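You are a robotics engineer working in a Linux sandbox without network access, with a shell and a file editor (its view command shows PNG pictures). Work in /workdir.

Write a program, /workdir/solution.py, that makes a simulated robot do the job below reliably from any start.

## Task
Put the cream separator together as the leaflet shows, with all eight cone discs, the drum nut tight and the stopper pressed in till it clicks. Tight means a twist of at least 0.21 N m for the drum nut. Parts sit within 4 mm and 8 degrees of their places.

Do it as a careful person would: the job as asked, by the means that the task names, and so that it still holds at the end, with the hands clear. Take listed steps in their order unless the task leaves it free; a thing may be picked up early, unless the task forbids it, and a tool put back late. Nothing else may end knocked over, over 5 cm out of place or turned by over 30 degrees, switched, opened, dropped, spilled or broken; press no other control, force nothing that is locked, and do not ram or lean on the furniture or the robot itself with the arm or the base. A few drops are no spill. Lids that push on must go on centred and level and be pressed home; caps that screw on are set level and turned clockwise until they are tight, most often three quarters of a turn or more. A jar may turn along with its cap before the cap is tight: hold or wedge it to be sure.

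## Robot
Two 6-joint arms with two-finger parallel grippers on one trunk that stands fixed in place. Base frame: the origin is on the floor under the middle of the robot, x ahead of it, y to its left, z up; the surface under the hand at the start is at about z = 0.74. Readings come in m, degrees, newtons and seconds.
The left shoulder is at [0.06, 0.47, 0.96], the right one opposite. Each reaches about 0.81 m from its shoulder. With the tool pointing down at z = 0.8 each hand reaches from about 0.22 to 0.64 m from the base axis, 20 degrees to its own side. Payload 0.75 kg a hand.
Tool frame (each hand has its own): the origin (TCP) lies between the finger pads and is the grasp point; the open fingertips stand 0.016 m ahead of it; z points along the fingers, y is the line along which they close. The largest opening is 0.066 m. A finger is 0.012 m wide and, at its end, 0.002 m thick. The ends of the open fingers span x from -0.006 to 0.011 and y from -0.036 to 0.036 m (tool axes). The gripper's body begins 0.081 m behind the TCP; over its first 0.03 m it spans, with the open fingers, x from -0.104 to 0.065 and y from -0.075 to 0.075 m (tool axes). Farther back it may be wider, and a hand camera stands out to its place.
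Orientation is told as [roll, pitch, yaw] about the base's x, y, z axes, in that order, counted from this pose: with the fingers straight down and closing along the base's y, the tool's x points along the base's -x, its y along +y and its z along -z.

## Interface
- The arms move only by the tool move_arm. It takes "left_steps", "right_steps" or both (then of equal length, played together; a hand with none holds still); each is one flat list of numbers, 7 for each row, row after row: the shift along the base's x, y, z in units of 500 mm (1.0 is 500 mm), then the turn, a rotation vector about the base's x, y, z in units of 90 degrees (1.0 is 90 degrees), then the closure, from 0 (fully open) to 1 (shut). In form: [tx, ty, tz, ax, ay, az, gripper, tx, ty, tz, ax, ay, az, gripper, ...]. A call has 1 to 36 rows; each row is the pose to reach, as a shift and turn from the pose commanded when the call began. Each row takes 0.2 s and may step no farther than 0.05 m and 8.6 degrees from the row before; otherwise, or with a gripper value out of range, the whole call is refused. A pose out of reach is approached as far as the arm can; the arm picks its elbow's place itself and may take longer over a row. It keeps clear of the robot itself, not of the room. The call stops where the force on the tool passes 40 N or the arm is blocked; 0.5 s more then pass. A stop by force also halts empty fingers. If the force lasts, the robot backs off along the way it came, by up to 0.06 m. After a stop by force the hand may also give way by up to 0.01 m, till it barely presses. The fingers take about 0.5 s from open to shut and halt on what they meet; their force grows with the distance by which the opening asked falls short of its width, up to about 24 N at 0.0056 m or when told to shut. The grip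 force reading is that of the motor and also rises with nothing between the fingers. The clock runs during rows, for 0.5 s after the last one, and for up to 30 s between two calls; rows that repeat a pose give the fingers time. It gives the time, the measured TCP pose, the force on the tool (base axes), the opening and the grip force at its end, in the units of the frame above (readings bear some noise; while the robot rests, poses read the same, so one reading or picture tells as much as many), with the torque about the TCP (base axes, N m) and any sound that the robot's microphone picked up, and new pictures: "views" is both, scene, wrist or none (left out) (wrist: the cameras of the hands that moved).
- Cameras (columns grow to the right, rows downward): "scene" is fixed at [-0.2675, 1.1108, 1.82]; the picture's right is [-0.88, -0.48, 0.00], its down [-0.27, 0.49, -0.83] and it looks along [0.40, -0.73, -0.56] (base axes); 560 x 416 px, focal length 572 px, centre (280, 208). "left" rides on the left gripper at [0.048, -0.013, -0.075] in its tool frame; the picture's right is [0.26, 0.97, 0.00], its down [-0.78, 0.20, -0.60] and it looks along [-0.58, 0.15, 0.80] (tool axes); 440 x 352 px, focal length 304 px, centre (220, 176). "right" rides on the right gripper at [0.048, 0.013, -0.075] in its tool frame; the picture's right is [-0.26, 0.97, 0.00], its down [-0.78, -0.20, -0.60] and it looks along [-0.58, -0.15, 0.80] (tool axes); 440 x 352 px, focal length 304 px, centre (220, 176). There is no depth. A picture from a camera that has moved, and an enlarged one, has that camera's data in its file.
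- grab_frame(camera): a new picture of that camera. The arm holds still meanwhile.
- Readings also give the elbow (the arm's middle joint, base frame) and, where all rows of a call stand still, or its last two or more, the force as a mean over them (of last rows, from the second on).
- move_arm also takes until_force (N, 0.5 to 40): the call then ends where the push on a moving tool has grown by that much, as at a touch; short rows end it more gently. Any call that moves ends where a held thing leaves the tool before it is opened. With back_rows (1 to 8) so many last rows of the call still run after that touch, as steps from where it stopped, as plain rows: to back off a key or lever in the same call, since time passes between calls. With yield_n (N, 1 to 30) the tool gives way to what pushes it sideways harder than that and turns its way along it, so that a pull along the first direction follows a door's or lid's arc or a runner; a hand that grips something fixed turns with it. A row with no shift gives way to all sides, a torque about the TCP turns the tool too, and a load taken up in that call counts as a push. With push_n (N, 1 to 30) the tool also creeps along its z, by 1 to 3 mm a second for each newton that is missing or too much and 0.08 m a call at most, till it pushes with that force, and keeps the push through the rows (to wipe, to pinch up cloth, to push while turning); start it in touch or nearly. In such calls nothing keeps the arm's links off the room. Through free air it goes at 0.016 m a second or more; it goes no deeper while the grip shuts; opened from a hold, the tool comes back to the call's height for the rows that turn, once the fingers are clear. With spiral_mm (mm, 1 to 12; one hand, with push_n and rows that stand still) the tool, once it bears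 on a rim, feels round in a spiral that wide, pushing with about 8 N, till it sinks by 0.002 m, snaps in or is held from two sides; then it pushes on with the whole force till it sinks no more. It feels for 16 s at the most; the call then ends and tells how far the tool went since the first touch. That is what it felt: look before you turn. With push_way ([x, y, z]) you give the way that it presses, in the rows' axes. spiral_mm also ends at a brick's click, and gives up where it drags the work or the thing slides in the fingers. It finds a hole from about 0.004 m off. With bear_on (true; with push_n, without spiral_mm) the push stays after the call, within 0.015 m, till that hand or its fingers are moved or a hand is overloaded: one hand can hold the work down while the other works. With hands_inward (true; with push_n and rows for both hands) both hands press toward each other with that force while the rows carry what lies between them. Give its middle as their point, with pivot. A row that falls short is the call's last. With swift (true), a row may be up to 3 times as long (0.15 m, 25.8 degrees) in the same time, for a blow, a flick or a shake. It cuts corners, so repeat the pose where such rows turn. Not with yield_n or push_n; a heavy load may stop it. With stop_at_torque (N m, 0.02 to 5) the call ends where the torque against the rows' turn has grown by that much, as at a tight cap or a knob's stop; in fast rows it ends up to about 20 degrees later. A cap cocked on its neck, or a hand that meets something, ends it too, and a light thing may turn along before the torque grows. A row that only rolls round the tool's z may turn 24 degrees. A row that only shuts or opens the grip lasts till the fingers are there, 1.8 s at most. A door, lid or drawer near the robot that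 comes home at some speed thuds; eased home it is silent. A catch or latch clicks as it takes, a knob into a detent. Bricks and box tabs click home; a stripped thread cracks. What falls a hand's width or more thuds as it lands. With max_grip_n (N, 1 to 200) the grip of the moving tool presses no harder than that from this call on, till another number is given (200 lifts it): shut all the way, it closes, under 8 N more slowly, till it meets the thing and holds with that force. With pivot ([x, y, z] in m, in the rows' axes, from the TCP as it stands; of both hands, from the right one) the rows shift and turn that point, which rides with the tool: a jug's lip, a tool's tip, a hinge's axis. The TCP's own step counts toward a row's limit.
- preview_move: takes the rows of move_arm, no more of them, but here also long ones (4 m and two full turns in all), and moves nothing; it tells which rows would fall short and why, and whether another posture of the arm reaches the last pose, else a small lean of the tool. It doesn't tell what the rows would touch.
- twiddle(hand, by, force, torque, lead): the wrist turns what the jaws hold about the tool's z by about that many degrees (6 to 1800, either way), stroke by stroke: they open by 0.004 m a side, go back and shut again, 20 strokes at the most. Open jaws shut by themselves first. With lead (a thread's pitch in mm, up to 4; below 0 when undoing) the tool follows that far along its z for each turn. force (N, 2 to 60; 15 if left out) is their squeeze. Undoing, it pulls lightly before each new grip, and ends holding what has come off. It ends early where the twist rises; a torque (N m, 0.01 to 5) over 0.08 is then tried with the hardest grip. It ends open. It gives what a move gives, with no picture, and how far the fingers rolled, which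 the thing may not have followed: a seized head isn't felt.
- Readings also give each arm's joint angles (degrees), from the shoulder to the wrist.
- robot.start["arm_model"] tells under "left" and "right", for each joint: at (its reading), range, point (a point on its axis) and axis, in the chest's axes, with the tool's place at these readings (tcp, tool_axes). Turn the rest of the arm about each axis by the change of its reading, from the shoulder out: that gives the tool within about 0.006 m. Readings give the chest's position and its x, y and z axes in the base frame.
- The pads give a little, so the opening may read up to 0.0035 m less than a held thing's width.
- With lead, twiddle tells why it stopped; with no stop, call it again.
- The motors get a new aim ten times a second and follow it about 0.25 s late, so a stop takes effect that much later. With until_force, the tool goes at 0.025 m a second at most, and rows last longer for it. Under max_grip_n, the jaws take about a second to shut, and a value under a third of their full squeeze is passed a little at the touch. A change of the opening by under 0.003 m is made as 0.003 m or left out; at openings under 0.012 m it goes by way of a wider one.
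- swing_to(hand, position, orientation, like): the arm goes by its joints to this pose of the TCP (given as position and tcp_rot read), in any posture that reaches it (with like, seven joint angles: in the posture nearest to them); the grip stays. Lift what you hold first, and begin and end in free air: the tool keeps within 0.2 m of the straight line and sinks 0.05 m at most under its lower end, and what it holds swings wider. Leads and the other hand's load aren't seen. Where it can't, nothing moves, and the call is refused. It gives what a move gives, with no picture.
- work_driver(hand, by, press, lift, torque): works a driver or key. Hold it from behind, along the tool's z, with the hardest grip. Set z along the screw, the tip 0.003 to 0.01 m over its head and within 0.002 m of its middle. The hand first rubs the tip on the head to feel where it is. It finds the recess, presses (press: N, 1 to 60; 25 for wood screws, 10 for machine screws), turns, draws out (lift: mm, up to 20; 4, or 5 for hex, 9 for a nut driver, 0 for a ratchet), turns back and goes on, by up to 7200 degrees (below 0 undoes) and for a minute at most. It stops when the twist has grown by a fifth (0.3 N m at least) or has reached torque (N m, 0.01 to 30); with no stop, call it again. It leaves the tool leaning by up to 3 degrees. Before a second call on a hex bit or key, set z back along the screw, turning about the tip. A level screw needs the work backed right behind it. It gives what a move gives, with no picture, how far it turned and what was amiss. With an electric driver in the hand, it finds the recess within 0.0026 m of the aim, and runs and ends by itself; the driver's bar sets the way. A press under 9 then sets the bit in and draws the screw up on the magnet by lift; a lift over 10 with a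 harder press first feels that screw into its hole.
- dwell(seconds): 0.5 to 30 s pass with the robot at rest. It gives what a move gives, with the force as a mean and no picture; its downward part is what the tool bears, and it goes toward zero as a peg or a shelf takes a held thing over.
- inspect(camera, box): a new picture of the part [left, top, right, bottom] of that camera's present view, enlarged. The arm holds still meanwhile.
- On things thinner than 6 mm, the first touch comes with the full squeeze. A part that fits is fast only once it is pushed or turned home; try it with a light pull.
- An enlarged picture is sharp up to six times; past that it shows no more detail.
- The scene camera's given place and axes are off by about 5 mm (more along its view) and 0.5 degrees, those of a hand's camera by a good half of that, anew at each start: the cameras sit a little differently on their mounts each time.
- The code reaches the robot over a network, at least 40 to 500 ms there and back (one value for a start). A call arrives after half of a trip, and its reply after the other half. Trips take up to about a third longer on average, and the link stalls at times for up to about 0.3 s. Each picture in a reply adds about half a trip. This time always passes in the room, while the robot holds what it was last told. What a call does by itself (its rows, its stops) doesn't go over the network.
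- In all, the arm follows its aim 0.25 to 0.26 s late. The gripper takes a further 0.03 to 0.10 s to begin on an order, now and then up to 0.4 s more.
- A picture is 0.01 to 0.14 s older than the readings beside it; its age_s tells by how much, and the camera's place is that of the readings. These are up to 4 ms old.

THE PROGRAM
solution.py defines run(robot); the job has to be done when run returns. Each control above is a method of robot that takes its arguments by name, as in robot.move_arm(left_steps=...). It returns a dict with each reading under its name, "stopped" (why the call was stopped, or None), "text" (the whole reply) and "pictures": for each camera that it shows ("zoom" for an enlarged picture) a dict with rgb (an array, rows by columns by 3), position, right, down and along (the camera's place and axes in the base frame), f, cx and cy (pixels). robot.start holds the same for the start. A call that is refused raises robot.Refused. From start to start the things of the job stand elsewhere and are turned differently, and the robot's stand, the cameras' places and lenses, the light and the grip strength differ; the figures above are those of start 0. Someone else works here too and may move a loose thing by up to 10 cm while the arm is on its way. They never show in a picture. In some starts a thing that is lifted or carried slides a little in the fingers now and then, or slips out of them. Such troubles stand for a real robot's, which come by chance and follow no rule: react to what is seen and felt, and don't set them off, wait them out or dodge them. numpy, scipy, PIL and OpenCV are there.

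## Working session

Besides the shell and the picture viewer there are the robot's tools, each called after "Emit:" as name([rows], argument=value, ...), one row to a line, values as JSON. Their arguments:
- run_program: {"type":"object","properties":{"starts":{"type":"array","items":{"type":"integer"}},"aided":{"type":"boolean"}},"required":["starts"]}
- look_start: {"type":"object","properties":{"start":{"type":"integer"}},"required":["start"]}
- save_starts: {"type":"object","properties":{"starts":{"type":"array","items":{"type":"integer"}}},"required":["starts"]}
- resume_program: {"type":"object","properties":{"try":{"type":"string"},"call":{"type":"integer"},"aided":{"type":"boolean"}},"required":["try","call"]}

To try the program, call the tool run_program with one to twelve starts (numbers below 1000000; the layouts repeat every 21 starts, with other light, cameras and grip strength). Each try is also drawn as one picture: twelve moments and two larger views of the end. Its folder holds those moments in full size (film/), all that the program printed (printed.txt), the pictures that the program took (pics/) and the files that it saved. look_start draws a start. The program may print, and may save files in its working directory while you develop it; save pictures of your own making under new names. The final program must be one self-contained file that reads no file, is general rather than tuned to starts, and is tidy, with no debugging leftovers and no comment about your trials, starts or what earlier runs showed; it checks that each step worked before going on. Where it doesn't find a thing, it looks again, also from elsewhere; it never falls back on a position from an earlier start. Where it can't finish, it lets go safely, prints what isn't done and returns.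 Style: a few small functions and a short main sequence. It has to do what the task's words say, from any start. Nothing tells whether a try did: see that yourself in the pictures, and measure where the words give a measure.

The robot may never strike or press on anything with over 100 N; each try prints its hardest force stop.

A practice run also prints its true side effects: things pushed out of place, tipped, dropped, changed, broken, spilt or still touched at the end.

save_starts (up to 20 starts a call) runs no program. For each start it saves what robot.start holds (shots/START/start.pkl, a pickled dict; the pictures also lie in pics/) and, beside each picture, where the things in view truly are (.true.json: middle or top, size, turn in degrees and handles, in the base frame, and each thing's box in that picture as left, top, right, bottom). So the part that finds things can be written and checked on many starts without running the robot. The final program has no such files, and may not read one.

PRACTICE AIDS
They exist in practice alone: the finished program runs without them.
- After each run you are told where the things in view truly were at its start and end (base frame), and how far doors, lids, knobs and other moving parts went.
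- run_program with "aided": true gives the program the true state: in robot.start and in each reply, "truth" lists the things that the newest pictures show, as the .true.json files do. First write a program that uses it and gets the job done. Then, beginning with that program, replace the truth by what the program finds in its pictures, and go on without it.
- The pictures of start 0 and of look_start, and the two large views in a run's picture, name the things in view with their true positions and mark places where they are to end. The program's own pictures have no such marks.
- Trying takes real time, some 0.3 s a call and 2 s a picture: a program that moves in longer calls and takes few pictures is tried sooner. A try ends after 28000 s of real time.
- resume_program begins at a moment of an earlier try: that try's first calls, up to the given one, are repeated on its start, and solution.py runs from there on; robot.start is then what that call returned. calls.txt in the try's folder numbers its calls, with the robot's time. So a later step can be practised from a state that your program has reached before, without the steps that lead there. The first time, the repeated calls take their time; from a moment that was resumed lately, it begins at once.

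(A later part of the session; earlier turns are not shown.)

```bash
cd /workdir; wc -l src/*.py; cat src/a_head.py src/b_kin.py src/c_arm.py
```

```text
   83 src/a_head.py
   44 src/b_kin.py
  241 src/c_arm.py
  218 src/d_parts.py
  265 src/e_vision.py
  132 src/f_plan.py
  244 src/g_bench.py
  175 src/h_plan.py
  297 src/i_work.py
  102 src/j_job.py
 1801 total
"""Puts the cream separator together.

The hand cameras find every part by fitting its outline to the pictures. The same fits calibrate the soft arms.
Each part is then picked, measured in the hand, set in its place and checked there.
"""
import contextlib
import copy
import dataclasses
import functools
import itertools
from dataclasses import dataclass

import cv2
import numpy as np
from scipy.spatial import ConvexHull
from scipy.spatial.transform import Rotation

MM, DEG = 1e-3, np.pi / 180
TABLE = 0.74
X, Y, Z = np.eye(3)


class Trouble(Exception):
    """A step did not work."""


# ---------------------------------------------------------------- geometry

def turn(vector):
    return cv2.Rodrigues(np.asarray(vector, float))[0]


def turn_between(start, end):
    return cv2.Rodrigues(end[:3, :3] @ start[:3, :3].T)[0].ravel()


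def frame(position=(0, 0, 0), rotation=np.eye(3)):
    pose = np.eye(4)
    pose[:3, :3], pose[:3, 3] = rotation, position
    return pose


def nudged(pose, shift, spin=(0, 0, 0)):
    return frame(pose[:3, 3] + shift, turn(spin) @ pose[:3, :3])


def between(start, end, part):
    return nudged(start, part * (end[:3, 3] - start[:3, 3]), part * turn_between(start, end))


def strides(start, end, length, angle):
    """How many steps of at most this length and angle lie between two poses."""
    return max(np.linalg.norm(end[:3, 3] - start[:3, 3]) / length, np.linalg.norm(turn_between(start, end)) / angle)


def apply(pose, points):
    return points @ pose[:3, :3].T + pose[:3, 3]


def inverse(pose):
    return frame(-pose[:3, :3].T @ pose[:3, 3], pose[:3, :3].T)


def unit(vectors):
    return vectors / (np.linalg.norm(vectors, axis=-1, keepdims=True) + 1e-12)


def wrap(angle, period=2 * np.pi):
    return (angle + period / 2) % period - period / 2


def heading(angle):
    return np.array([np.cos(angle), np.sin(angle), 0.0])


def bearing(vector):
    return np.arctan2(vector[1], vector[0])


def pointing(yaw, tilt=0.0, roll=0.0):
    """Tool axes with the fingers down, leant by tilt towards the direction yaw and by roll to its left."""
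    return turn(yaw * Z) @ turn(-tilt * Y) @ turn(roll * X) @ np.diag([-1.0, 1, -1])


# ---------------------------------------------------------------- kinematics

LINKS = np.array([[0, 0, 0], [0.06, 0, 0.3], [0, 0, 0.3], [0, 0, 0], [0, 0, 0], [0, 0, 0.1997]])
AXES = np.array([Z, Y, Y, Z, Y, Z])
LOWEST = np.array([-120, -95, 33, -85, 13, -168]) * DEG
HIGHEST = np.array([120, 68, 170, 85, 119, 168]) * DEG


def chain(joints, shoulder):
    """Each joint's axis and place, and the tool's pose."""
    place, rotation, axes, places = shoulder, np.eye(3), [], []
    for angle, axis, link in zip(joints, AXES, LINKS):
        axes.append(rotation @ axis)
        places.append(place)
        rotation = rotation @ turn(angle * axis)
        place = place + rotation @ link
    return np.array(axes), np.array(places), frame(place, rotation)


def solve(pose, shoulder):
    """Joint angles for a tool pose, elbow up. Beyond the reach the elbow comes out straight."""
    upper, fore, crook = np.linalg.norm(LINKS[1]), LINKS[2, 2], np.arctan2(LINKS[1, 0], LINKS[1, 2])
    wrist = pose[:3, 3] - pose[:3, 2] * LINKS[5, 2] - shoulder
    elbow = np.arccos(np.clip((wrist @ wrist - upper ** 2 - fore ** 2) / (2 * upper * fore), -1, 1))
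    lean = np.arctan2(np.hypot(*wrist[:2]), wrist[2]) - np.arctan2(fore * np.sin(elbow), upper + fore * np.cos(elbow))
    hand = (turn(bearing(wrist) * Z) @ turn((lean + elbow) * Y)).T @ pose[:3, :3]
    return np.array([bearing(wrist), lean - crook, elbow + crook, np.arctan2(hand[1, 2], hand[0, 2]),
                     np.arccos(np.clip(hand[2, 2], -1, 1)), np.arctan2(hand[2, 1], -hand[2, 0])])


def within_limits(joints):
    return bool(np.all((joints > LOWEST) & (joints < HIGHEST)))


def gravity_torques(axes, places, tool):
    masses = ((0.8, places[1] + 0.7 * (places[2] - places[1]), 2), (0.7, places[2] + 0.6 * (places[3] - places[2]), 3),
              (0.9, places[3] + 0.08 * tool[:3, 2], 6))
    torques = np.zeros(6)
    for mass, centre, borne_by in masses:
        lever = centre - places
        torques[:borne_by] += (9.81 * mass * (axes[:, 1] * lever[:, 0] - axes[:, 0] * lever[:, 1]))[:borne_by]
    return torques


# ---------------------------------------------------------------- estimation

class Filter:
    """One Gaussian over the errors of both arms and the poses of all things."""

    def __init__(self):
        self.mean, self.cov = np.zeros(0), np.zeros((0, 0))

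    def add(self, spread):
        slots = np.arange(len(self.mean), len(self.mean) + len(spread))
        self.mean, self.cov = np.pad(self.mean, (0, len(spread))), np.pad(self.cov, (0, len(spread)))
        self.forget(slots, spread)
        return slots

    def forget(self, slots, spread, keep=0.0):
        self.mean[slots] *= keep
        self.cov[slots] *= keep
        self.cov[:, slots] *= keep
        self.cov[slots, slots] += (1 - keep ** 2) * np.square(spread)

    def update(self, jacobian, prior, change, posterior):
        gain = np.linalg.solve(prior, jacobian @ self.cov).T
        self.mean += gain @ change
        self.cov -= gain @ (prior - posterior) @ gain.T
        self.cov = (self.cov + self.cov.T) / 2


# ---------------------------------------------------------------- arms

FULL_GAP, REACH = 0.066, 0.585
FRICTION = np.array([0.17, 0.2, 0.5, 0.17, 0.1, 0.37]) * DEG
STICTION, SOFTNESS = 0.3 * DEG, np.array([0, 0.15, 0.16, 0.35, 0.35, 0]) * DEG
DRIFT = np.array([0.06, 0.06, 0.08, 0.15, 0.15, 0.15]) * DEG


class Arm:
    """One arm: its calibration, and moves that allow for the friction in its joints."""

    def __init__(self, robot, name, belief):
        self.robot, self.name, self.belief = robot, name, belief
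        self.side = 1 if name == "right" else -1
        self.shoulder = np.array([0.06, -0.47 * self.side, 0.96])
        self.zero = belief.add(np.array([1, 1, 1, 2, 2, 4]) * DEG)
        self.sag = belief.add(np.array([0, 0.05, 0.1, 0.3, 0.3, 0]) * DEG)
        self.drift = belief.add(DRIFT)
        self.foot = belief.add(np.full(3, 1.5 * MM))
        self.mount = belief.add([3 * MM] * 3 + [0.3 * DEG] * 3)
        self.visited = np.zeros(6)
        self.read(robot.start)
        self.lens = inverse(chain(self.joints, self.shoulder)[2]) @ camera_pose(robot.start["pictures"][name])
        self.slack, self.closure = np.zeros(6), 0.0
        self.aim = self.command(self.joints)

    def read(self, reply):
        roll, pitch, yaw = np.radians(reply[self.name + "_tcp_rot"])
        self.joints = solve(frame(reply[self.name + "_position"], pointing(yaw, -pitch, roll)), self.shoulder)
        self.gap, self.reply = reply[self.name + "_finger_gap"], reply
        self.visit(self.joints)

    def force(self):
        return np.array(self.reply[self.name + "_ft_force"])

    def visit(self, joints):
        """The part of the joints' error that depends on posture fades with the way from where it was seen."""
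        self.belief.forget(self.drift, DRIFT, keep=np.exp(-np.abs(joints - self.visited).sum() / 1.5))
        self.visited = joints

    def error(self, joints):
        mean = self.belief.mean
        return mean[self.zero] + mean[self.drift] + mean[self.sag] * gravity_torques(*chain(joints, self.shoulder))

    def tool(self, joints=None):
        """The tool's true pose at these joint readings."""
        joints = self.joints if joints is None else joints
        return chain(joints + self.error(joints), self.shoulder + self.belief.mean[self.foot])[2]

    def camera_in_tool(self):
        mount = self.belief.mean[self.mount]
        return nudged(self.lens, mount[:3], mount[3:])

    def joints_for(self, pose):
        joints = solve(pose, self.shoulder + self.belief.mean[self.foot])
        return joints - self.error(joints - self.belief.mean[self.zero])

    def jacobian(self, point, slots, joints=None):
        """How a frame that rides with the tool at this point moves with the state; slots hold its own error."""
        joints = self.joints if joints is None else joints
        axes, places, tool = chain(joints + self.error(joints), self.shoulder + self.belief.mean[self.foot])
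        by_joint = np.hstack([np.cross(axes, point - places), axes]).T
        result = np.zeros((6, len(self.belief.mean)))
        result[:, self.zero] = result[:, self.drift] = by_joint
        result[:, self.sag] = by_joint * gravity_torques(*chain(joints, self.shoulder))
        result[:3, self.foot] = np.eye(3)
        result[:, slots] = np.kron(np.eye(2), tool[:3, :3])
        return result

    def friction(self, joints):
        band = FRICTION.copy()
        band[1] += 0.07 * DEG * abs(gravity_torques(*chain(joints, self.shoulder))[1])
        return band

    def command(self, joints, lead=0.0):
        """The pose to ask for, so that the soft joints come to these readings and have a lead to spare."""
        return chain(joints + lead + self.slack - SOFTNESS * gravity_torques(*chain(joints, self.shoulder)), self.shoulder)[2]

    def lead(self):
        """By how much each joint is asked to go further than it is."""
        return solve(self.aim, self.shoulder) - solve(self.command(self.joints), self.shoulder)

    def send(self, aims, **options):
        """Runs through commanded poses, and tells whether it got to the last."""
        aims = [between(start, end, part) for start, end in zip([self.aim, *aims], aims)
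                for part in np.linspace(0, 1, int(strides(start, end, 46 * MM, 8 * DEG)) + 2)[1:]]
        if len(aims) > 36:
            return self.send(aims[:24], **options) and self.send(aims[24:], **options)
        rows = [[*(aim[:3, 3] - self.aim[:3, 3]) / 0.5, *turn_between(self.aim, aim) / (90 * DEG), self.closure]
                for aim in aims]
        try:
            self.read(self.robot.move_arm(**{self.name + "_steps": np.ravel(rows).tolist()}, **options))
        except self.robot.Refused as refusal:
            raise Trouble(f"a move was refused: {refusal}") from None
        stop, short = self.reply["stopped"], "out of reach" in self.reply["text"]
        self.aim = self.command(self.joints) if stop or short else aims[-1]
        if stop and "torque" not in stop:
            raise Trouble(f"the {self.name} arm stopped: {stop}")
        return not (stop or short)

    def stay(self, rows=1, **options):
        self.send([self.aim] * rows, **options)

    def play(self, path, touching=False, **options):
        """Runs through joint readings, aiming ahead of each by the friction, and tells whether it got through.

        Where the aim lies further ahead than friction explains, that is taken for sag, or in touch for a push.
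        """
        for first in range(0, len(path), 36):
            furthest, band, travel, aims = self.joints, self.friction(path[-1]), np.zeros(6), []
            lead = np.clip(self.lead(), -band - STICTION, band + STICTION)
            self.slack += 0 if touching else self.lead() - lead
            for goal in path[first:first + 36]:
                step = goal - furthest
                moving = (step * lead > 0) | (np.abs(step) > 0.3 * band)
                ahead = 0.8 * band if touching else np.maximum(np.sign(step) * lead, 0.8 * band)
                lead = np.where(moving, np.sign(step) * ahead, lead)
                travel = np.where(moving, np.where(step * travel > 0, travel, 0) + step, travel)
                furthest = np.where(moving, goal, furthest)
                aims.append(self.command(goal, lead))
            if not self.send(aims, **options):
                return False
            made = np.abs(travel) - np.sign(travel) * (goal - self.joints)
            slid = (made > np.maximum(0.6 * np.abs(travel), 2.5 * STICTION)) & (not touching)
            self.slack += slid * (self.lead() - np.sign(travel) * band)
        return True

    def ease(self):
        """Stops pushing on what the tool touches."""
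        self.play([self.joints], touching=True)

    def bear_down(self, pose, point):
        """Presses down with a point of the tool, harder and harder, till something clicks, and tells whether it did.

        The joints are asked for as much more as they will give, so that the tool does not wander from the pose.
        """
        bias, floor, pose = np.zeros(6), pose[2, 3] - 4 * MM, pose.copy()
        for force in range(4, 50, 2):
            pose[2, 3] = self.tool()[2, 3]
            goal = self.joints_for(pose)
            bias += 0.7 * (goal - self.joints)
            give = SOFTNESS * force * self.jacobian(apply(pose, point), self.mount)[2, self.zero]
            self.send([self.command(goal + bias - give)] * 2)
            clicked = "snap" in self.reply["text"] or "click" in self.reply["text"]
            if clicked or self.tool()[2, 3] < floor or np.linalg.norm(self.force()) > 36:
                break
        self.send([between(self.aim, self.command(goal), part) for part in easing(3)])
        return clicked

    def straight(self, pose, step=10 * MM, **options):
        """Moves the tool along a straight line."""
        start = self.tool()
        parts = easing(strides(start, pose, step, 5 * DEG))
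        self.play([self.joints_for(between(start, pose, part)) for part in parts], **options)

    def rise(self, level):
        """Lifts the tool to a level, drawing it in towards the end where the reach asks for it."""
        start = self.tool()[2, 3]
        parts = easing(max(level - start, 0) / (12 * MM))
        self.play([self.raised(self.joints, start + part * (level - start)) for part in parts])

    def raised(self, joints, level):
        pose = self.tool(joints)
        pose[2, 3] = max(pose[2, 3], level)
        wrist = pose[:3, 3] - pose[:3, 2] * LINKS[5, 2] - self.shoulder
        pose[:2, 3] -= wrist[:2] * max(0, 1 - np.sqrt(max(REACH ** 2 - wrist[2] ** 2, 0.04)) / np.hypot(*wrist[:2]))
        return self.joints_for(pose)

    def settle(self, pose, point=(0, 0, 0), across=0.7 * MM, upward=1.5 * MM, tries=5):
        """Brings a point of the tool's frame to where the pose has it, moving only the joints that pay."""
        scale = 1 / np.array([across, across, upward, 1.2 * DEG, 1.2 * DEG, 2.5 * DEG])
        for _ in range(tries):
            tool, band, lead = self.tool(), self.friction(self.joints), self.lead()
            here = apply(tool, np.array(point))
            error = scale * np.concatenate([apply(pose, np.array(point)) - here, turn_between(tool, pose)])
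            slopes = scale[:, None] * self.jacobian(here, self.mount)[:, self.zero]
            if error @ error < 1.5:
                return
            if abs(self.force()[2]) > 15:
                return self.ease()
            best, least = None, error @ error
            for chosen in itertools.product((0, 1), repeat=6):
                step = np.linalg.lstsq(slopes * chosen, error, rcond=None)[0] * chosen
                slack = np.clip(band - np.sign(step) * lead, 0, None)
                scatter = np.linalg.norm(slopes, axis=0) * (0.04 * DEG + 0.15 * slack) * chosen
                cost = np.sum((error - slopes @ step) ** 2) + scatter @ scatter
                if cost < least:
                    best, least = step, cost
            if best is None:
                return
            self.play([self.joints + best * min(1, 6 * DEG / np.abs(best).max())])

    def grip(self, gap, **options):
        self.closure = float(np.clip(1 - gap / FULL_GAP, 0, 1))
        self.stay(2, **options)

    def sweep(self, start, goal, step=28 * MM):
        """Rows that ease from one set of joint readings to another."""
        probes = [chain(start + (goal - start) * part, self.shoulder)[2] for part in np.linspace(0, 1, 7)]
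        rows = max(strides(a, b, step, 6 * DEG) for a, b in zip(probes, probes[1:]))
        return [start + (goal - start) * part for part in easing(6 * rows)]


def easing(rows):
    """Parts of a way, no longer than one in so many, with a gentle start and end."""
    speeds = np.concatenate([[0.5], np.ones(int(rows)), [0.5, 0.15]])
    return np.cumsum(speeds) / speeds.sum()


def camera_pose(picture):
    left, _, right = np.linalg.svd(np.column_stack([picture["right"], picture["down"], picture["along"]]))
    return frame(picture["position"], left @ right)
```

```bash
cd /workdir; cat src/d_parts.py src/f_plan.py
```

```text
# ---------------------------------------------------------------- the parts

@dataclass(eq=False)
class Kind:
    """A turned part. Lengths are in mm from the middle of its foot."""
    profile: list       # (radius, height) from the foot over the top inwards
    rims: list = ()     # the corners of the profile that show best from above
    paint: tuple = ()   # a place (radius, height) and the range of hue, saturation and brightness there
    grip: tuple = ()    # where the pads go (radius, height), how far over their tips, and the width there
    rest: float = 0     # height of the foot over the table where it is kept
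    stand: str = None   # what it is kept on
    rods: list = ()     # straight edges and pipes: (start, end, radius)
    topples: bool = False
    flare: float = 0    # by how much its wall leans out where the pads go

    def __post_init__(self):
        self.profile, self.grip, self.rest = np.array(self.profile) * MM, np.array(self.grip) * MM, self.rest * MM
        self.shell = np.vstack([self.profile[1::-1] - [MM, 0], self.profile])
        self.rods = [(np.array(a) * MM, np.array(b) * MM, radius * MM) for a, b, radius in self.rods]
        self.radius, self.height = self.profile.max(axis=0)
        slopes = unit(np.diff(self.profile, axis=0))
        sharp = np.concatenate([[True], (slopes[1:] * slopes[:-1]).sum(axis=1) < 0.87, [True]])
        self.corners = self.profile[sharp & (self.profile[:, 0] > MM)]
        self.skin = surface(self.profile, self.rods)
        outside = self.profile[:max(self.profile[:, 0].argmax(), 1) + 1] + [BERTH, 0]
        below = [(a - drop * Z, b - drop * Z + BERTH * X, radius + BERTH) for a, b, radius in self.rods for drop in (0, 0.04, 0.08)]
        self.berth = surface(outside, below) if self.topples else self.skin[:0]


TIP, PAD, BERTH = 15.5 * MM, 3.5 * MM, 12 * MM


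def surface(profile, rods):
    """Points all over a turned surface and its rods."""
    rings = [ring for a, b in zip(profile, profile[1:]) for ring in np.linspace(a, b, int(np.linalg.norm(b - a) / (9 * MM)) + 2)]
    return np.vstack([circle(radius, height, int(900 * radius) + 3) for radius, height in rings]
                     + [dotted(a, b, 24)[0] + radius * side for a, b, radius in rods for side in (Y, Z, -Y)])


def pinch(kind):
    """Where the pads hold a part, in the tool's frame."""
    return np.array([PAD, 0, TIP - kind.grip[2]])


def circle(radius, height, count):
    angles = np.arange(count) * 2 * np.pi / count
    return np.column_stack([radius * np.cos(angles), radius * np.sin(angles), np.full(count, height)])


def dotted(start, end, most=12):
    count = int(np.clip(np.linalg.norm(end - start) / (3 * MM), 1, most))
    return start + np.outer((np.arange(count) + 0.5) / count, end - start), np.tile((end - start) / count, (count, 1))


def line(points, radius=0):
    return [(a, b, radius) for a, b in zip(points, points[1:])]


def oblong(length, width, height):
    return line([(x * length / 2, y * width / 2, height) for x, y in ((1, 1), (-1, 1), (-1, -1), (1, -1), (1, 1))])


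RED, ORANGE = ((-20, 18), (0.5, 1), (0.1, 1)), ((15, 42), (0.5, 1), (0.4, 1))
YELLOW, BLUE = ((36, 64), (0.45, 1), (0.2, 1)), ((-160, -115), (0.35, 1), (0.1, 1))
PALE, BLACK = ((-180, 180), (0, 0.3), (0.3, 1)), ((-180, 180), (0, 1), (0, 0.35))
CRANK = line([(50, 0, 78), (85, 0, 78)], 12.6) + line([(83, 0, 19), (135, 0, 19)], 8.3)

KINDS = {
    "housing": Kind([(58, 12), (47, 21), (47, 86), (57, 100), (57, 114), (48, 114), (48, 124), (45.7, 124),
                     (45.7, 105), (18.2, 105), (18.2, 110), (0, 110)], [4, 6, 7], (52, 114, RED),
                    rods=oblong(139, 159, 9) + CRANK),
    "bowl": Kind([(54, 0), (54, 10), (77.3, 30), (84, 45), (87.3, 60), (89.6, 78), (92, 86.3), (87.4, 88.5), (85, 60),
                  (81, 44), (73, 30), (60, 20), (40, 14), (11.5, 12), (11.5, 29.7), (8, 29.7)], [6, 7],
                 (89.5, 88.3, PALE), grip=(88, 76, 12, 5.7), topples=True, flare=8 * DEG),
    "skim milk spout": Kind([(54, 0), (54, 72), (49.7, 72), (49.7, 79), (46.6, 79), (46.6, 69), (51, 69), (51, 60.5),
                             (24.7, 69.2), (24.7, 66.2)], [1, 4, 8], (51, 72, PALE), grip=(50.3, 71, 6, 7.5),
                            rods=line([(56, 0, 59.4), (100, 0, 52), (122, 0, 34)], 7), topples=True),
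    "cream spout": Kind([(54, 0), (54, 25.7), (49.7, 25.7), (49.7, 32.7), (46.6, 32.7), (46.6, 22.8), (51, 22.8), (51, 11),
                         (20.8, 19.7), (20.8, 16.7)], [1, 4, 8], (51, 25.7, YELLOW), grip=(50.3, 24.5, 6, 7.5),
                        rods=line([(56, 0, 17.2), (85, 0, 15.2), (103, 0, 9.2)], 7), topples=True),
    "float chamber": Kind([(54, 0), (54, 33.8), (49.7, 33.8), (49.7, 40.6), (46.6, 40.6), (46.6, 30.8), (51, 30.8),
                           (51, 12.1), (33.3, 12.1), (33.3, 17.5), (31.1, 17.5), (31.1, 12.1), (2.5, 12.1)], [1, 4, 9],
                          (20, 12.1, PALE), grip=(50.3, 32, 8, 7.5), topples=True),
    "drum base": Kind([(39, 0), (39, 19), (36.6, 19), (36.6, 8), (17.7, 8), (10.1, 21), (6.9, 21), (6.9, 94), (5.9, 95),
                       (4.7, 95), (4.7, 60)], [1, 2, 4, 9], (26, 8, PALE), grip=(0, 75, 12, 13.8)),
    "drum hood": Kind([(34.5, 0), (34.5, 37.1), (18.8, 56), (18.8, 75), (7.7, 75), (7.7, 72)], [1, 3, 4],
                      (13, 75, PALE), grip=(0, 67, 8, 37.6)),
    "cone disc": Kind([(29, 0), (29, 1.6), (15, 17.5), (11.5, 17.5), (11.5, 16)], [1, 3], (22, 9.6, PALE),
                      grip=(0, 0.8, 6, 58), rest=22, stand="peg"),
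    "disc carrier": Kind([(29, 0), (29, 1.6), (15, 17.5), (9.9, 17.5), (9.9, 57), (8.9, 58), (7.4, 58), (7.4, 30)],
                         [1, 4, 6], (22, 9.6, PALE), grip=(0, 44, 12, 19.8)),
    "necked disc": Kind([(29, 0), (29, 1.6), (14, 17.4), (14, 37.8), (11.5, 37.8), (11.5, 17)], [1, 3, 4],
                        (22, 9, BLUE), grip=(0, 30, 8, 28)),
    "sealing ring": Kind([(35, 0), (35, 4), (31, 4), (31, 0)], [1, 2], (33, 4, RED), grip=(33, 2, 3, 4),
                         rest=12, stand="bar"),
    "float": Kind([(27, 0), (27, 17), (0, 18)], [1], (15, 18, ORANGE), grip=(0, 13, 5, 54)),
    "stopper": Kind([(5.9, 0), (5.9, 83), (11.7, 83), (11.7, 100), (0, 100)], [3], (5, 100, BLACK),
                    grip=(0, 91, 8, 23.4), rest=4.7, stand="block"),
    "drum nut": Kind([(15.6, 0), (15.6, 11.4), (7, 11.4), (7, 0)], [1, 2], (11, 11.4, YELLOW), grip=(0, 8.7, 4, 31.2)),
    "peg": Kind([(13.6, 12), (13.6, 38), (9.4, 38), (9.4, 42.4), (0, 42.4)], [1]),
    "block": Kind([(34, 0), (34, 34), (6.5, 34)]),
    "bar": Kind([(1, 11), (1, 12)], rods=oblong(90, 24, 12)),
}


def hidden(points, eye, profile):
    """Which points a turned surface hides from the eye."""
    ray, length = unit(eye - points), np.linalg.norm(eye - points, axis=1, keepdims=True)
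    (radius, height), (widening, rise) = profile[:-1].T, np.diff(profile, axis=0).T
    rise = np.where(np.abs(rise) < 1e-6, 1e-6, rise)
    wall, slope = radius + widening / rise * (points[:, 2:] - height), widening / rise * ray[:, 2:]
    a = (ray[:, :2] ** 2).sum(axis=1, keepdims=True) - slope ** 2 + 1e-12
    b = (points[:, :2] * ray[:, :2]).sum(axis=1, keepdims=True) - wall * slope
    root = b * b - a * ((points[:, :2] ** 2).sum(axis=1, keepdims=True) - wall ** 2)
    hit = np.zeros(len(points), bool)
    for sign in (1, -1):
        way = (sign * np.sqrt(np.abs(root)) - b) / a
        part = (points[:, 2:] + way * ray[:, 2:] - height) / rise
        hit |= ((root > 0) & (way > 0.6 * MM) & (way < length) & (part >= 0) & (part <= 1)).any(axis=1)
    return hit


def turned_edges(kind, eye):
    """Points on the rims and the silhouette, each with the step along its edge."""
    edges = []
    for radius, height in kind.corners:
        points = circle(radius, height, int(250 * np.sqrt(radius) * np.clip(0.22 / np.linalg.norm(eye - height * Z), 1, 1.7)))
        edges.append((points, np.cross(Z, points) * 2 * np.pi / len(points)))
    for (r0, z0), (r1, z1) in zip(kind.profile, kind.profile[1:]):
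        cosine = (r0 + (r1 - r0) * (eye[2] - z0) / (z1 - z0)) / np.hypot(*eye[:2]) if abs(z1 - z0) > 3 * MM else 1
        for sign in (1, -1) if abs(cosine) < 0.95 else ():
            side = heading(bearing(eye) + sign * np.arccos(cosine))
            edges.append(dotted(r0 * side + z0 * Z, r1 * side + z1 * Z))
    return edges


def rod_edges(rods, eye):
    edges = []
    for start, end, radius in rods:
        side = radius * unit(np.cross(end - start, eye - start))
        edges += [dotted(start + sign * side, end + sign * side) for sign in ((1, -1) if radius else (1,))]
    return edges


class Thing:
    """A part and what is known of its pose, which is told in the tool's frame while an arm holds it."""

    def __init__(self, name, pose, belief):
        self.name, self.kind, self.belief = name, KINDS.get(name), belief
        self.slots, self.base, self.holder, self.stand = belief.add(np.zeros(6)), pose, None, None
        self.rods, self.missed = [], False

    def suppose(self, pose, shift, spin=(0.2, 0.2, 5), holder=None):
        """Starts afresh from a guess that may be off by shift (mm) and spin (degrees)."""
        self.base, self.holder = pose, holder
        self.belief.forget(self.slots, np.concatenate([np.multiply(shift, MM), np.multiply(spin, DEG)]))

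    def play(self, shift, spin):
        """The changes of its pose, one in each column, if it shifts (mm) and spins (degrees) where it is held."""
        changes = np.diag(np.concatenate([np.multiply(shift, MM), np.multiply(spin, DEG)]))
        if self.holder:
            changes[:3] += np.cross(changes[3:].T, self.local()[:3, 3] - pinch(self.kind)).T
        return changes

    def doubt(self, shift, spin=(0, 0, 0)):
        """Allows for its having moved by shift (mm) and spin (degrees)."""
        changes = self.play(shift, spin)
        self.belief.cov[np.ix_(self.slots, self.slots)] += changes @ changes.T

    def local(self):
        change = self.belief.mean[self.slots]
        return nudged(self.base, change[:3], change[3:])

    def pose(self):
        return self.holder.tool() @ self.local() if self.holder else self.local()

    def place(self):
        return self.pose()[:3, 3]

    def yaw(self):
        return bearing(self.pose()[:3, 0])

    def level(self):
        """The height of its foot over the table."""
        return self.place()[2] - TABLE

    def lean(self):
        return np.arccos(min(self.pose()[2, 2], 1))

    def highest(self):
        """The level of the highest point of its foot."""
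        return self.level() + self.kind.profile[0, 0] * np.sin(self.lean())

    def stance(self):
        """Its pose, but for its turn about its own axis."""
        return frame(self.place(), turn(self.lean() * unit(np.cross(Z, self.pose()[:3, 2]))))

    def jacobian(self):
        if self.holder:
            return self.holder.jacobian(self.place(), self.slots)
        return np.eye(len(self.belief.mean))[self.slots]

    def skin(self):
        return apply(self.pose(), self.kind.skin)

    def edges(self, eye):
        return (turned_edges(self.kind, eye) if self.kind else []) + rod_edges(self.rods, eye)

    def hides(self, points, eye):
        back = inverse(self.pose())
        points, eye = apply(back, points), apply(back, eye)
        ray, middle = unit(eye - points), self.kind.height / 2 * Z
        near = np.linalg.norm(np.cross(middle - points, ray), axis=1) < np.hypot(self.kind.radius, middle[2])
        if near.any():
            near[near] = hidden(points[near], eye, self.kind.shell)
        return near



# ---------------------------------------------------------------- keeping clear

def brick(*spans):
    return solid(np.array(list(itertools.product(*spans))) * MM)


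HAND = [brick((-25, 25), (-75, 75), (-100, -78)), brick((20, 65), (-30, 30), (-100, -72)),
        brick((-106, -20), (-30, 30), (-145, -95)), brick((-32, 32), (-35, 35), (-235, -95))]
PLATFORM = np.array([[x, y, 0.84] for x in (0.177, 0.15, 0.12, 0.09) for y in np.arange(-0.9, 0.9, 0.015)])


def distances(bodies, points):
    return np.array([(planes[:, :3] @ points.T + planes[:, 3:]).max(axis=0).min(initial=0.1) for _, planes in bodies])


def room(arm, joints, gap, points, load=(), own=np.zeros((0, 3))):
    """How far the fingers and their load, and how far hand and forearm are from the points and the table."""
    _, places, tool = chain(joints + arm.belief.mean[arm.zero], arm.shoulder)
    points = apply(inverse(tool), np.vstack([points, own]))
    foreign = np.arange(len(points)) < len(points) - len(own)
    sizes = np.einsum("ij,ij->i", points, points)
    tips = distances(fingers(round(gap, 3)), points[foreign & (sizes < 0.11 ** 2)])
    tips = np.concatenate([tips, distances(load, points[sizes < 0.22 ** 2])])
    floor = [apply(tool, corners)[:, 2].min() - TABLE - 4 * MM for corners, _ in HAND]
    body = np.minimum(distances(HAND, points[(sizes < 0.27 ** 2) & (points[:, 2] < -0.03)]), floor)
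    wrist, elbow = apply(inverse(tool), places[[3, 2]])
    far = points[points[:, 2] < -0.08] - wrist
    along = np.clip(far @ (elbow - wrist) / 0.3 ** 2, 0, 1)
    forearm = np.linalg.norm(far - np.outer(along, elbow - wrist), axis=1).min(initial=0.2) - 0.05
    return tips, np.append(body, forearm)


def clearance(arm, joints, gap, points, load=()):
    return min(part.min() for part in room(arm, joints, gap, points, load))


def strain(joints):
    """A cost that grows towards the joints' limits."""
    slack = np.minimum(joints - LOWEST, HIGHEST - joints)
    return np.sum((3 * DEG / (slack + 2 * DEG)) ** 2) + 0.1 * joints[3] ** 2 + 0.02 / joints[4] ** 2 if slack.min() > 0 else np.inf


def crowding(tips, body):
    """A cost that grows as the hand nears things."""
    if tips[:2].min() < -1 * MM or tips[2:].min() < 2 * MM or body.min() < 3 * MM:
        return np.inf
    return np.sum((3 * MM / (tips + 3 * MM)) ** 2) + np.sum((12 * MM / body) ** 2)


def detours(arm, goal, lowest):
    """Pairs of postures to pass on the way to the goal: ever higher over its ends, then scattered about those."""
    levels, chance = np.arange(lowest, 1.3, 0.04), np.random.default_rng(0)
    for level, scatter in [*zip(levels, 0 * levels), *zip(chance.choice(levels, 150), np.linspace(3, 20, 150) * DEG)]:
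        stops = [arm.raised(end, level) if arm.tool(end)[2, 3] < level else end for end in (arm.joints, goal)]
        stops += scatter * chance.standard_normal((2, 6)) * [1, 0.7, 0.7, 1, 1, 4]
        yield np.clip(stops, np.minimum(LOWEST, [arm.joints, goal]), np.maximum(HIGHEST, [arm.joints, goal]))


def route(arm, goal, points, load=()):
    """Rows to the goal that keep clear of the points; near its ends the way may be as narrow as it is there."""
    def space(joints):
        return np.append(np.concatenate(room(arm, joints, arm.gap, points, load)), arm.tool(joints)[2, 3] - TABLE)

    def shortfall(joints):
        ways = [np.linalg.norm(arm.tool(joints)[:3, 3] - end[:3, 3]) + 0.1 * np.linalg.norm(turn_between(arm.tool(joints), end))
                for end in ends]
        needed = np.min([np.minimum(gap - 3 * MM + 0.2 * way, 30 * MM) for gap, way in zip(gaps, ways)], axis=0)
        return max(((needed - space(joints)) / (np.maximum(needed, 0) + 6 * MM)).max(), 0)

    ends, gaps = [arm.tool(), arm.tool(goal)], [space(arm.joints), space(goal)]
    hang = max([0, *(-(corners @ ends[0][2, :3]).min() for corners, _ in load)])
    far = np.linalg.norm((ends[1] - ends[0])[:2, 3]) > 0.1
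    best, least = None, 0.85
    for stops in detours(arm, goal, TABLE + 0.13 + hang if far else min(end[2, 3] for end in ends)):
        stops = [arm.joints, *stops, goal]
        rows = [row for start, end in zip(stops, stops[1:]) if np.any(start != end) for row in arm.sweep(start, end)]
        if all(shortfall(row) < least for row in rows[::4] + rows):
            best, least = rows, max(map(shortfall, rows), default=0) - 0.05
        if least < 0.05:
            break
    if best is None:
        raise Trouble(f"the {arm.name} arm has no clear way")
    return best


# ---------------------------------------------------------------- choosing a hold

TILTS = np.array([-55, -48, -40, -30, -20, -10, 0, 10, 20, 30, 38, 45, 50, 55]) * DEG
AZIMUTHS = np.arange(0, 360, 12) * DEG


def hand_on(kind, tilt, side, azimuth, slant=0.0):
    """The tool's pose from the foot of a part that it holds; side tells which wall a pinch takes."""
    pads = frame((0, side * kind.grip[0], kind.grip[1]), turn(-side * kind.flare * X) @ pointing(0, tilt))
    return frame(rotation=turn(azimuth * Z) @ turn(-slant * Y)) @ pads @ frame(-pinch(kind))


def opening(kind):
    return min(kind.grip[3] + 16 * MM, FULL_GAP)


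def hold_costs(arm, kind, stance, lift, gap, points, slant=0.0):
    """The cost of each hold (tilt, side, azimuth) on a part that stands like that and is lifted off its place."""
    costs = np.full((len(TILTS), 2, len(AZIMUTHS)), np.inf)
    own = apply(stance, kind.skin[np.hypot(*kind.skin[:, :2].T) < kind.radius + MM])
    points = points[np.linalg.norm(points - stance[:3, 3], axis=1) < 0.55]
    for (i, tilt), (j, side), (k, azimuth) in itertools.product(
            enumerate(TILTS), enumerate((1, -1) if kind.grip[0] else (1,)), enumerate(AZIMUTHS)):
        pose = stance @ hand_on(kind, tilt, side, azimuth, slant)
        if within_limits(solve(pose, arm.shoulder) + [0, 0, 8 * DEG, 0, 0, 0]):
            low, high = arm.joints_for(pose), arm.joints_for(nudged(pose, lift * Z))
            tip_unseen = kind.height > 5 * kind.radius and tilt > 15 * DEG
            cost = max(strain(low), strain(high)) + 0.4 * (tilt + slant) ** 2 + 0.02 * low[5] ** 2 + tip_unseen
            if cost < np.inf:
                costs[i, j, k] = cost + crowding(*room(arm, low, gap, points, own=own))
    return costs


def best_hold(taking, putting, turned=None, pipe=None):
    """The least cost of taking and putting, with its tilt, side and both azimuths.

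    The hand keeps away from a pipe that points that way, and turns by as much as the part is to be turned.
    """
    if pipe is not None:
        taking = np.where(np.abs(wrap(AZIMUTHS + np.array([[90], [-90]]) * DEG - pipe)) < 30 * DEG, np.inf, taking)
    total = taking[..., :, None] + putting[..., None, :]
    if turned is not None:
        total = np.where(np.abs(wrap(AZIMUTHS - AZIMUTHS[:, None] - turned)) > AZIMUTHS[1] * 0.51, np.inf, total)
    i, j, take, put = np.unravel_index(total.argmin(), total.shape)
    return total.min(), TILTS[i], (1, -1)[j], AZIMUTHS[take], AZIMUTHS[put]
```

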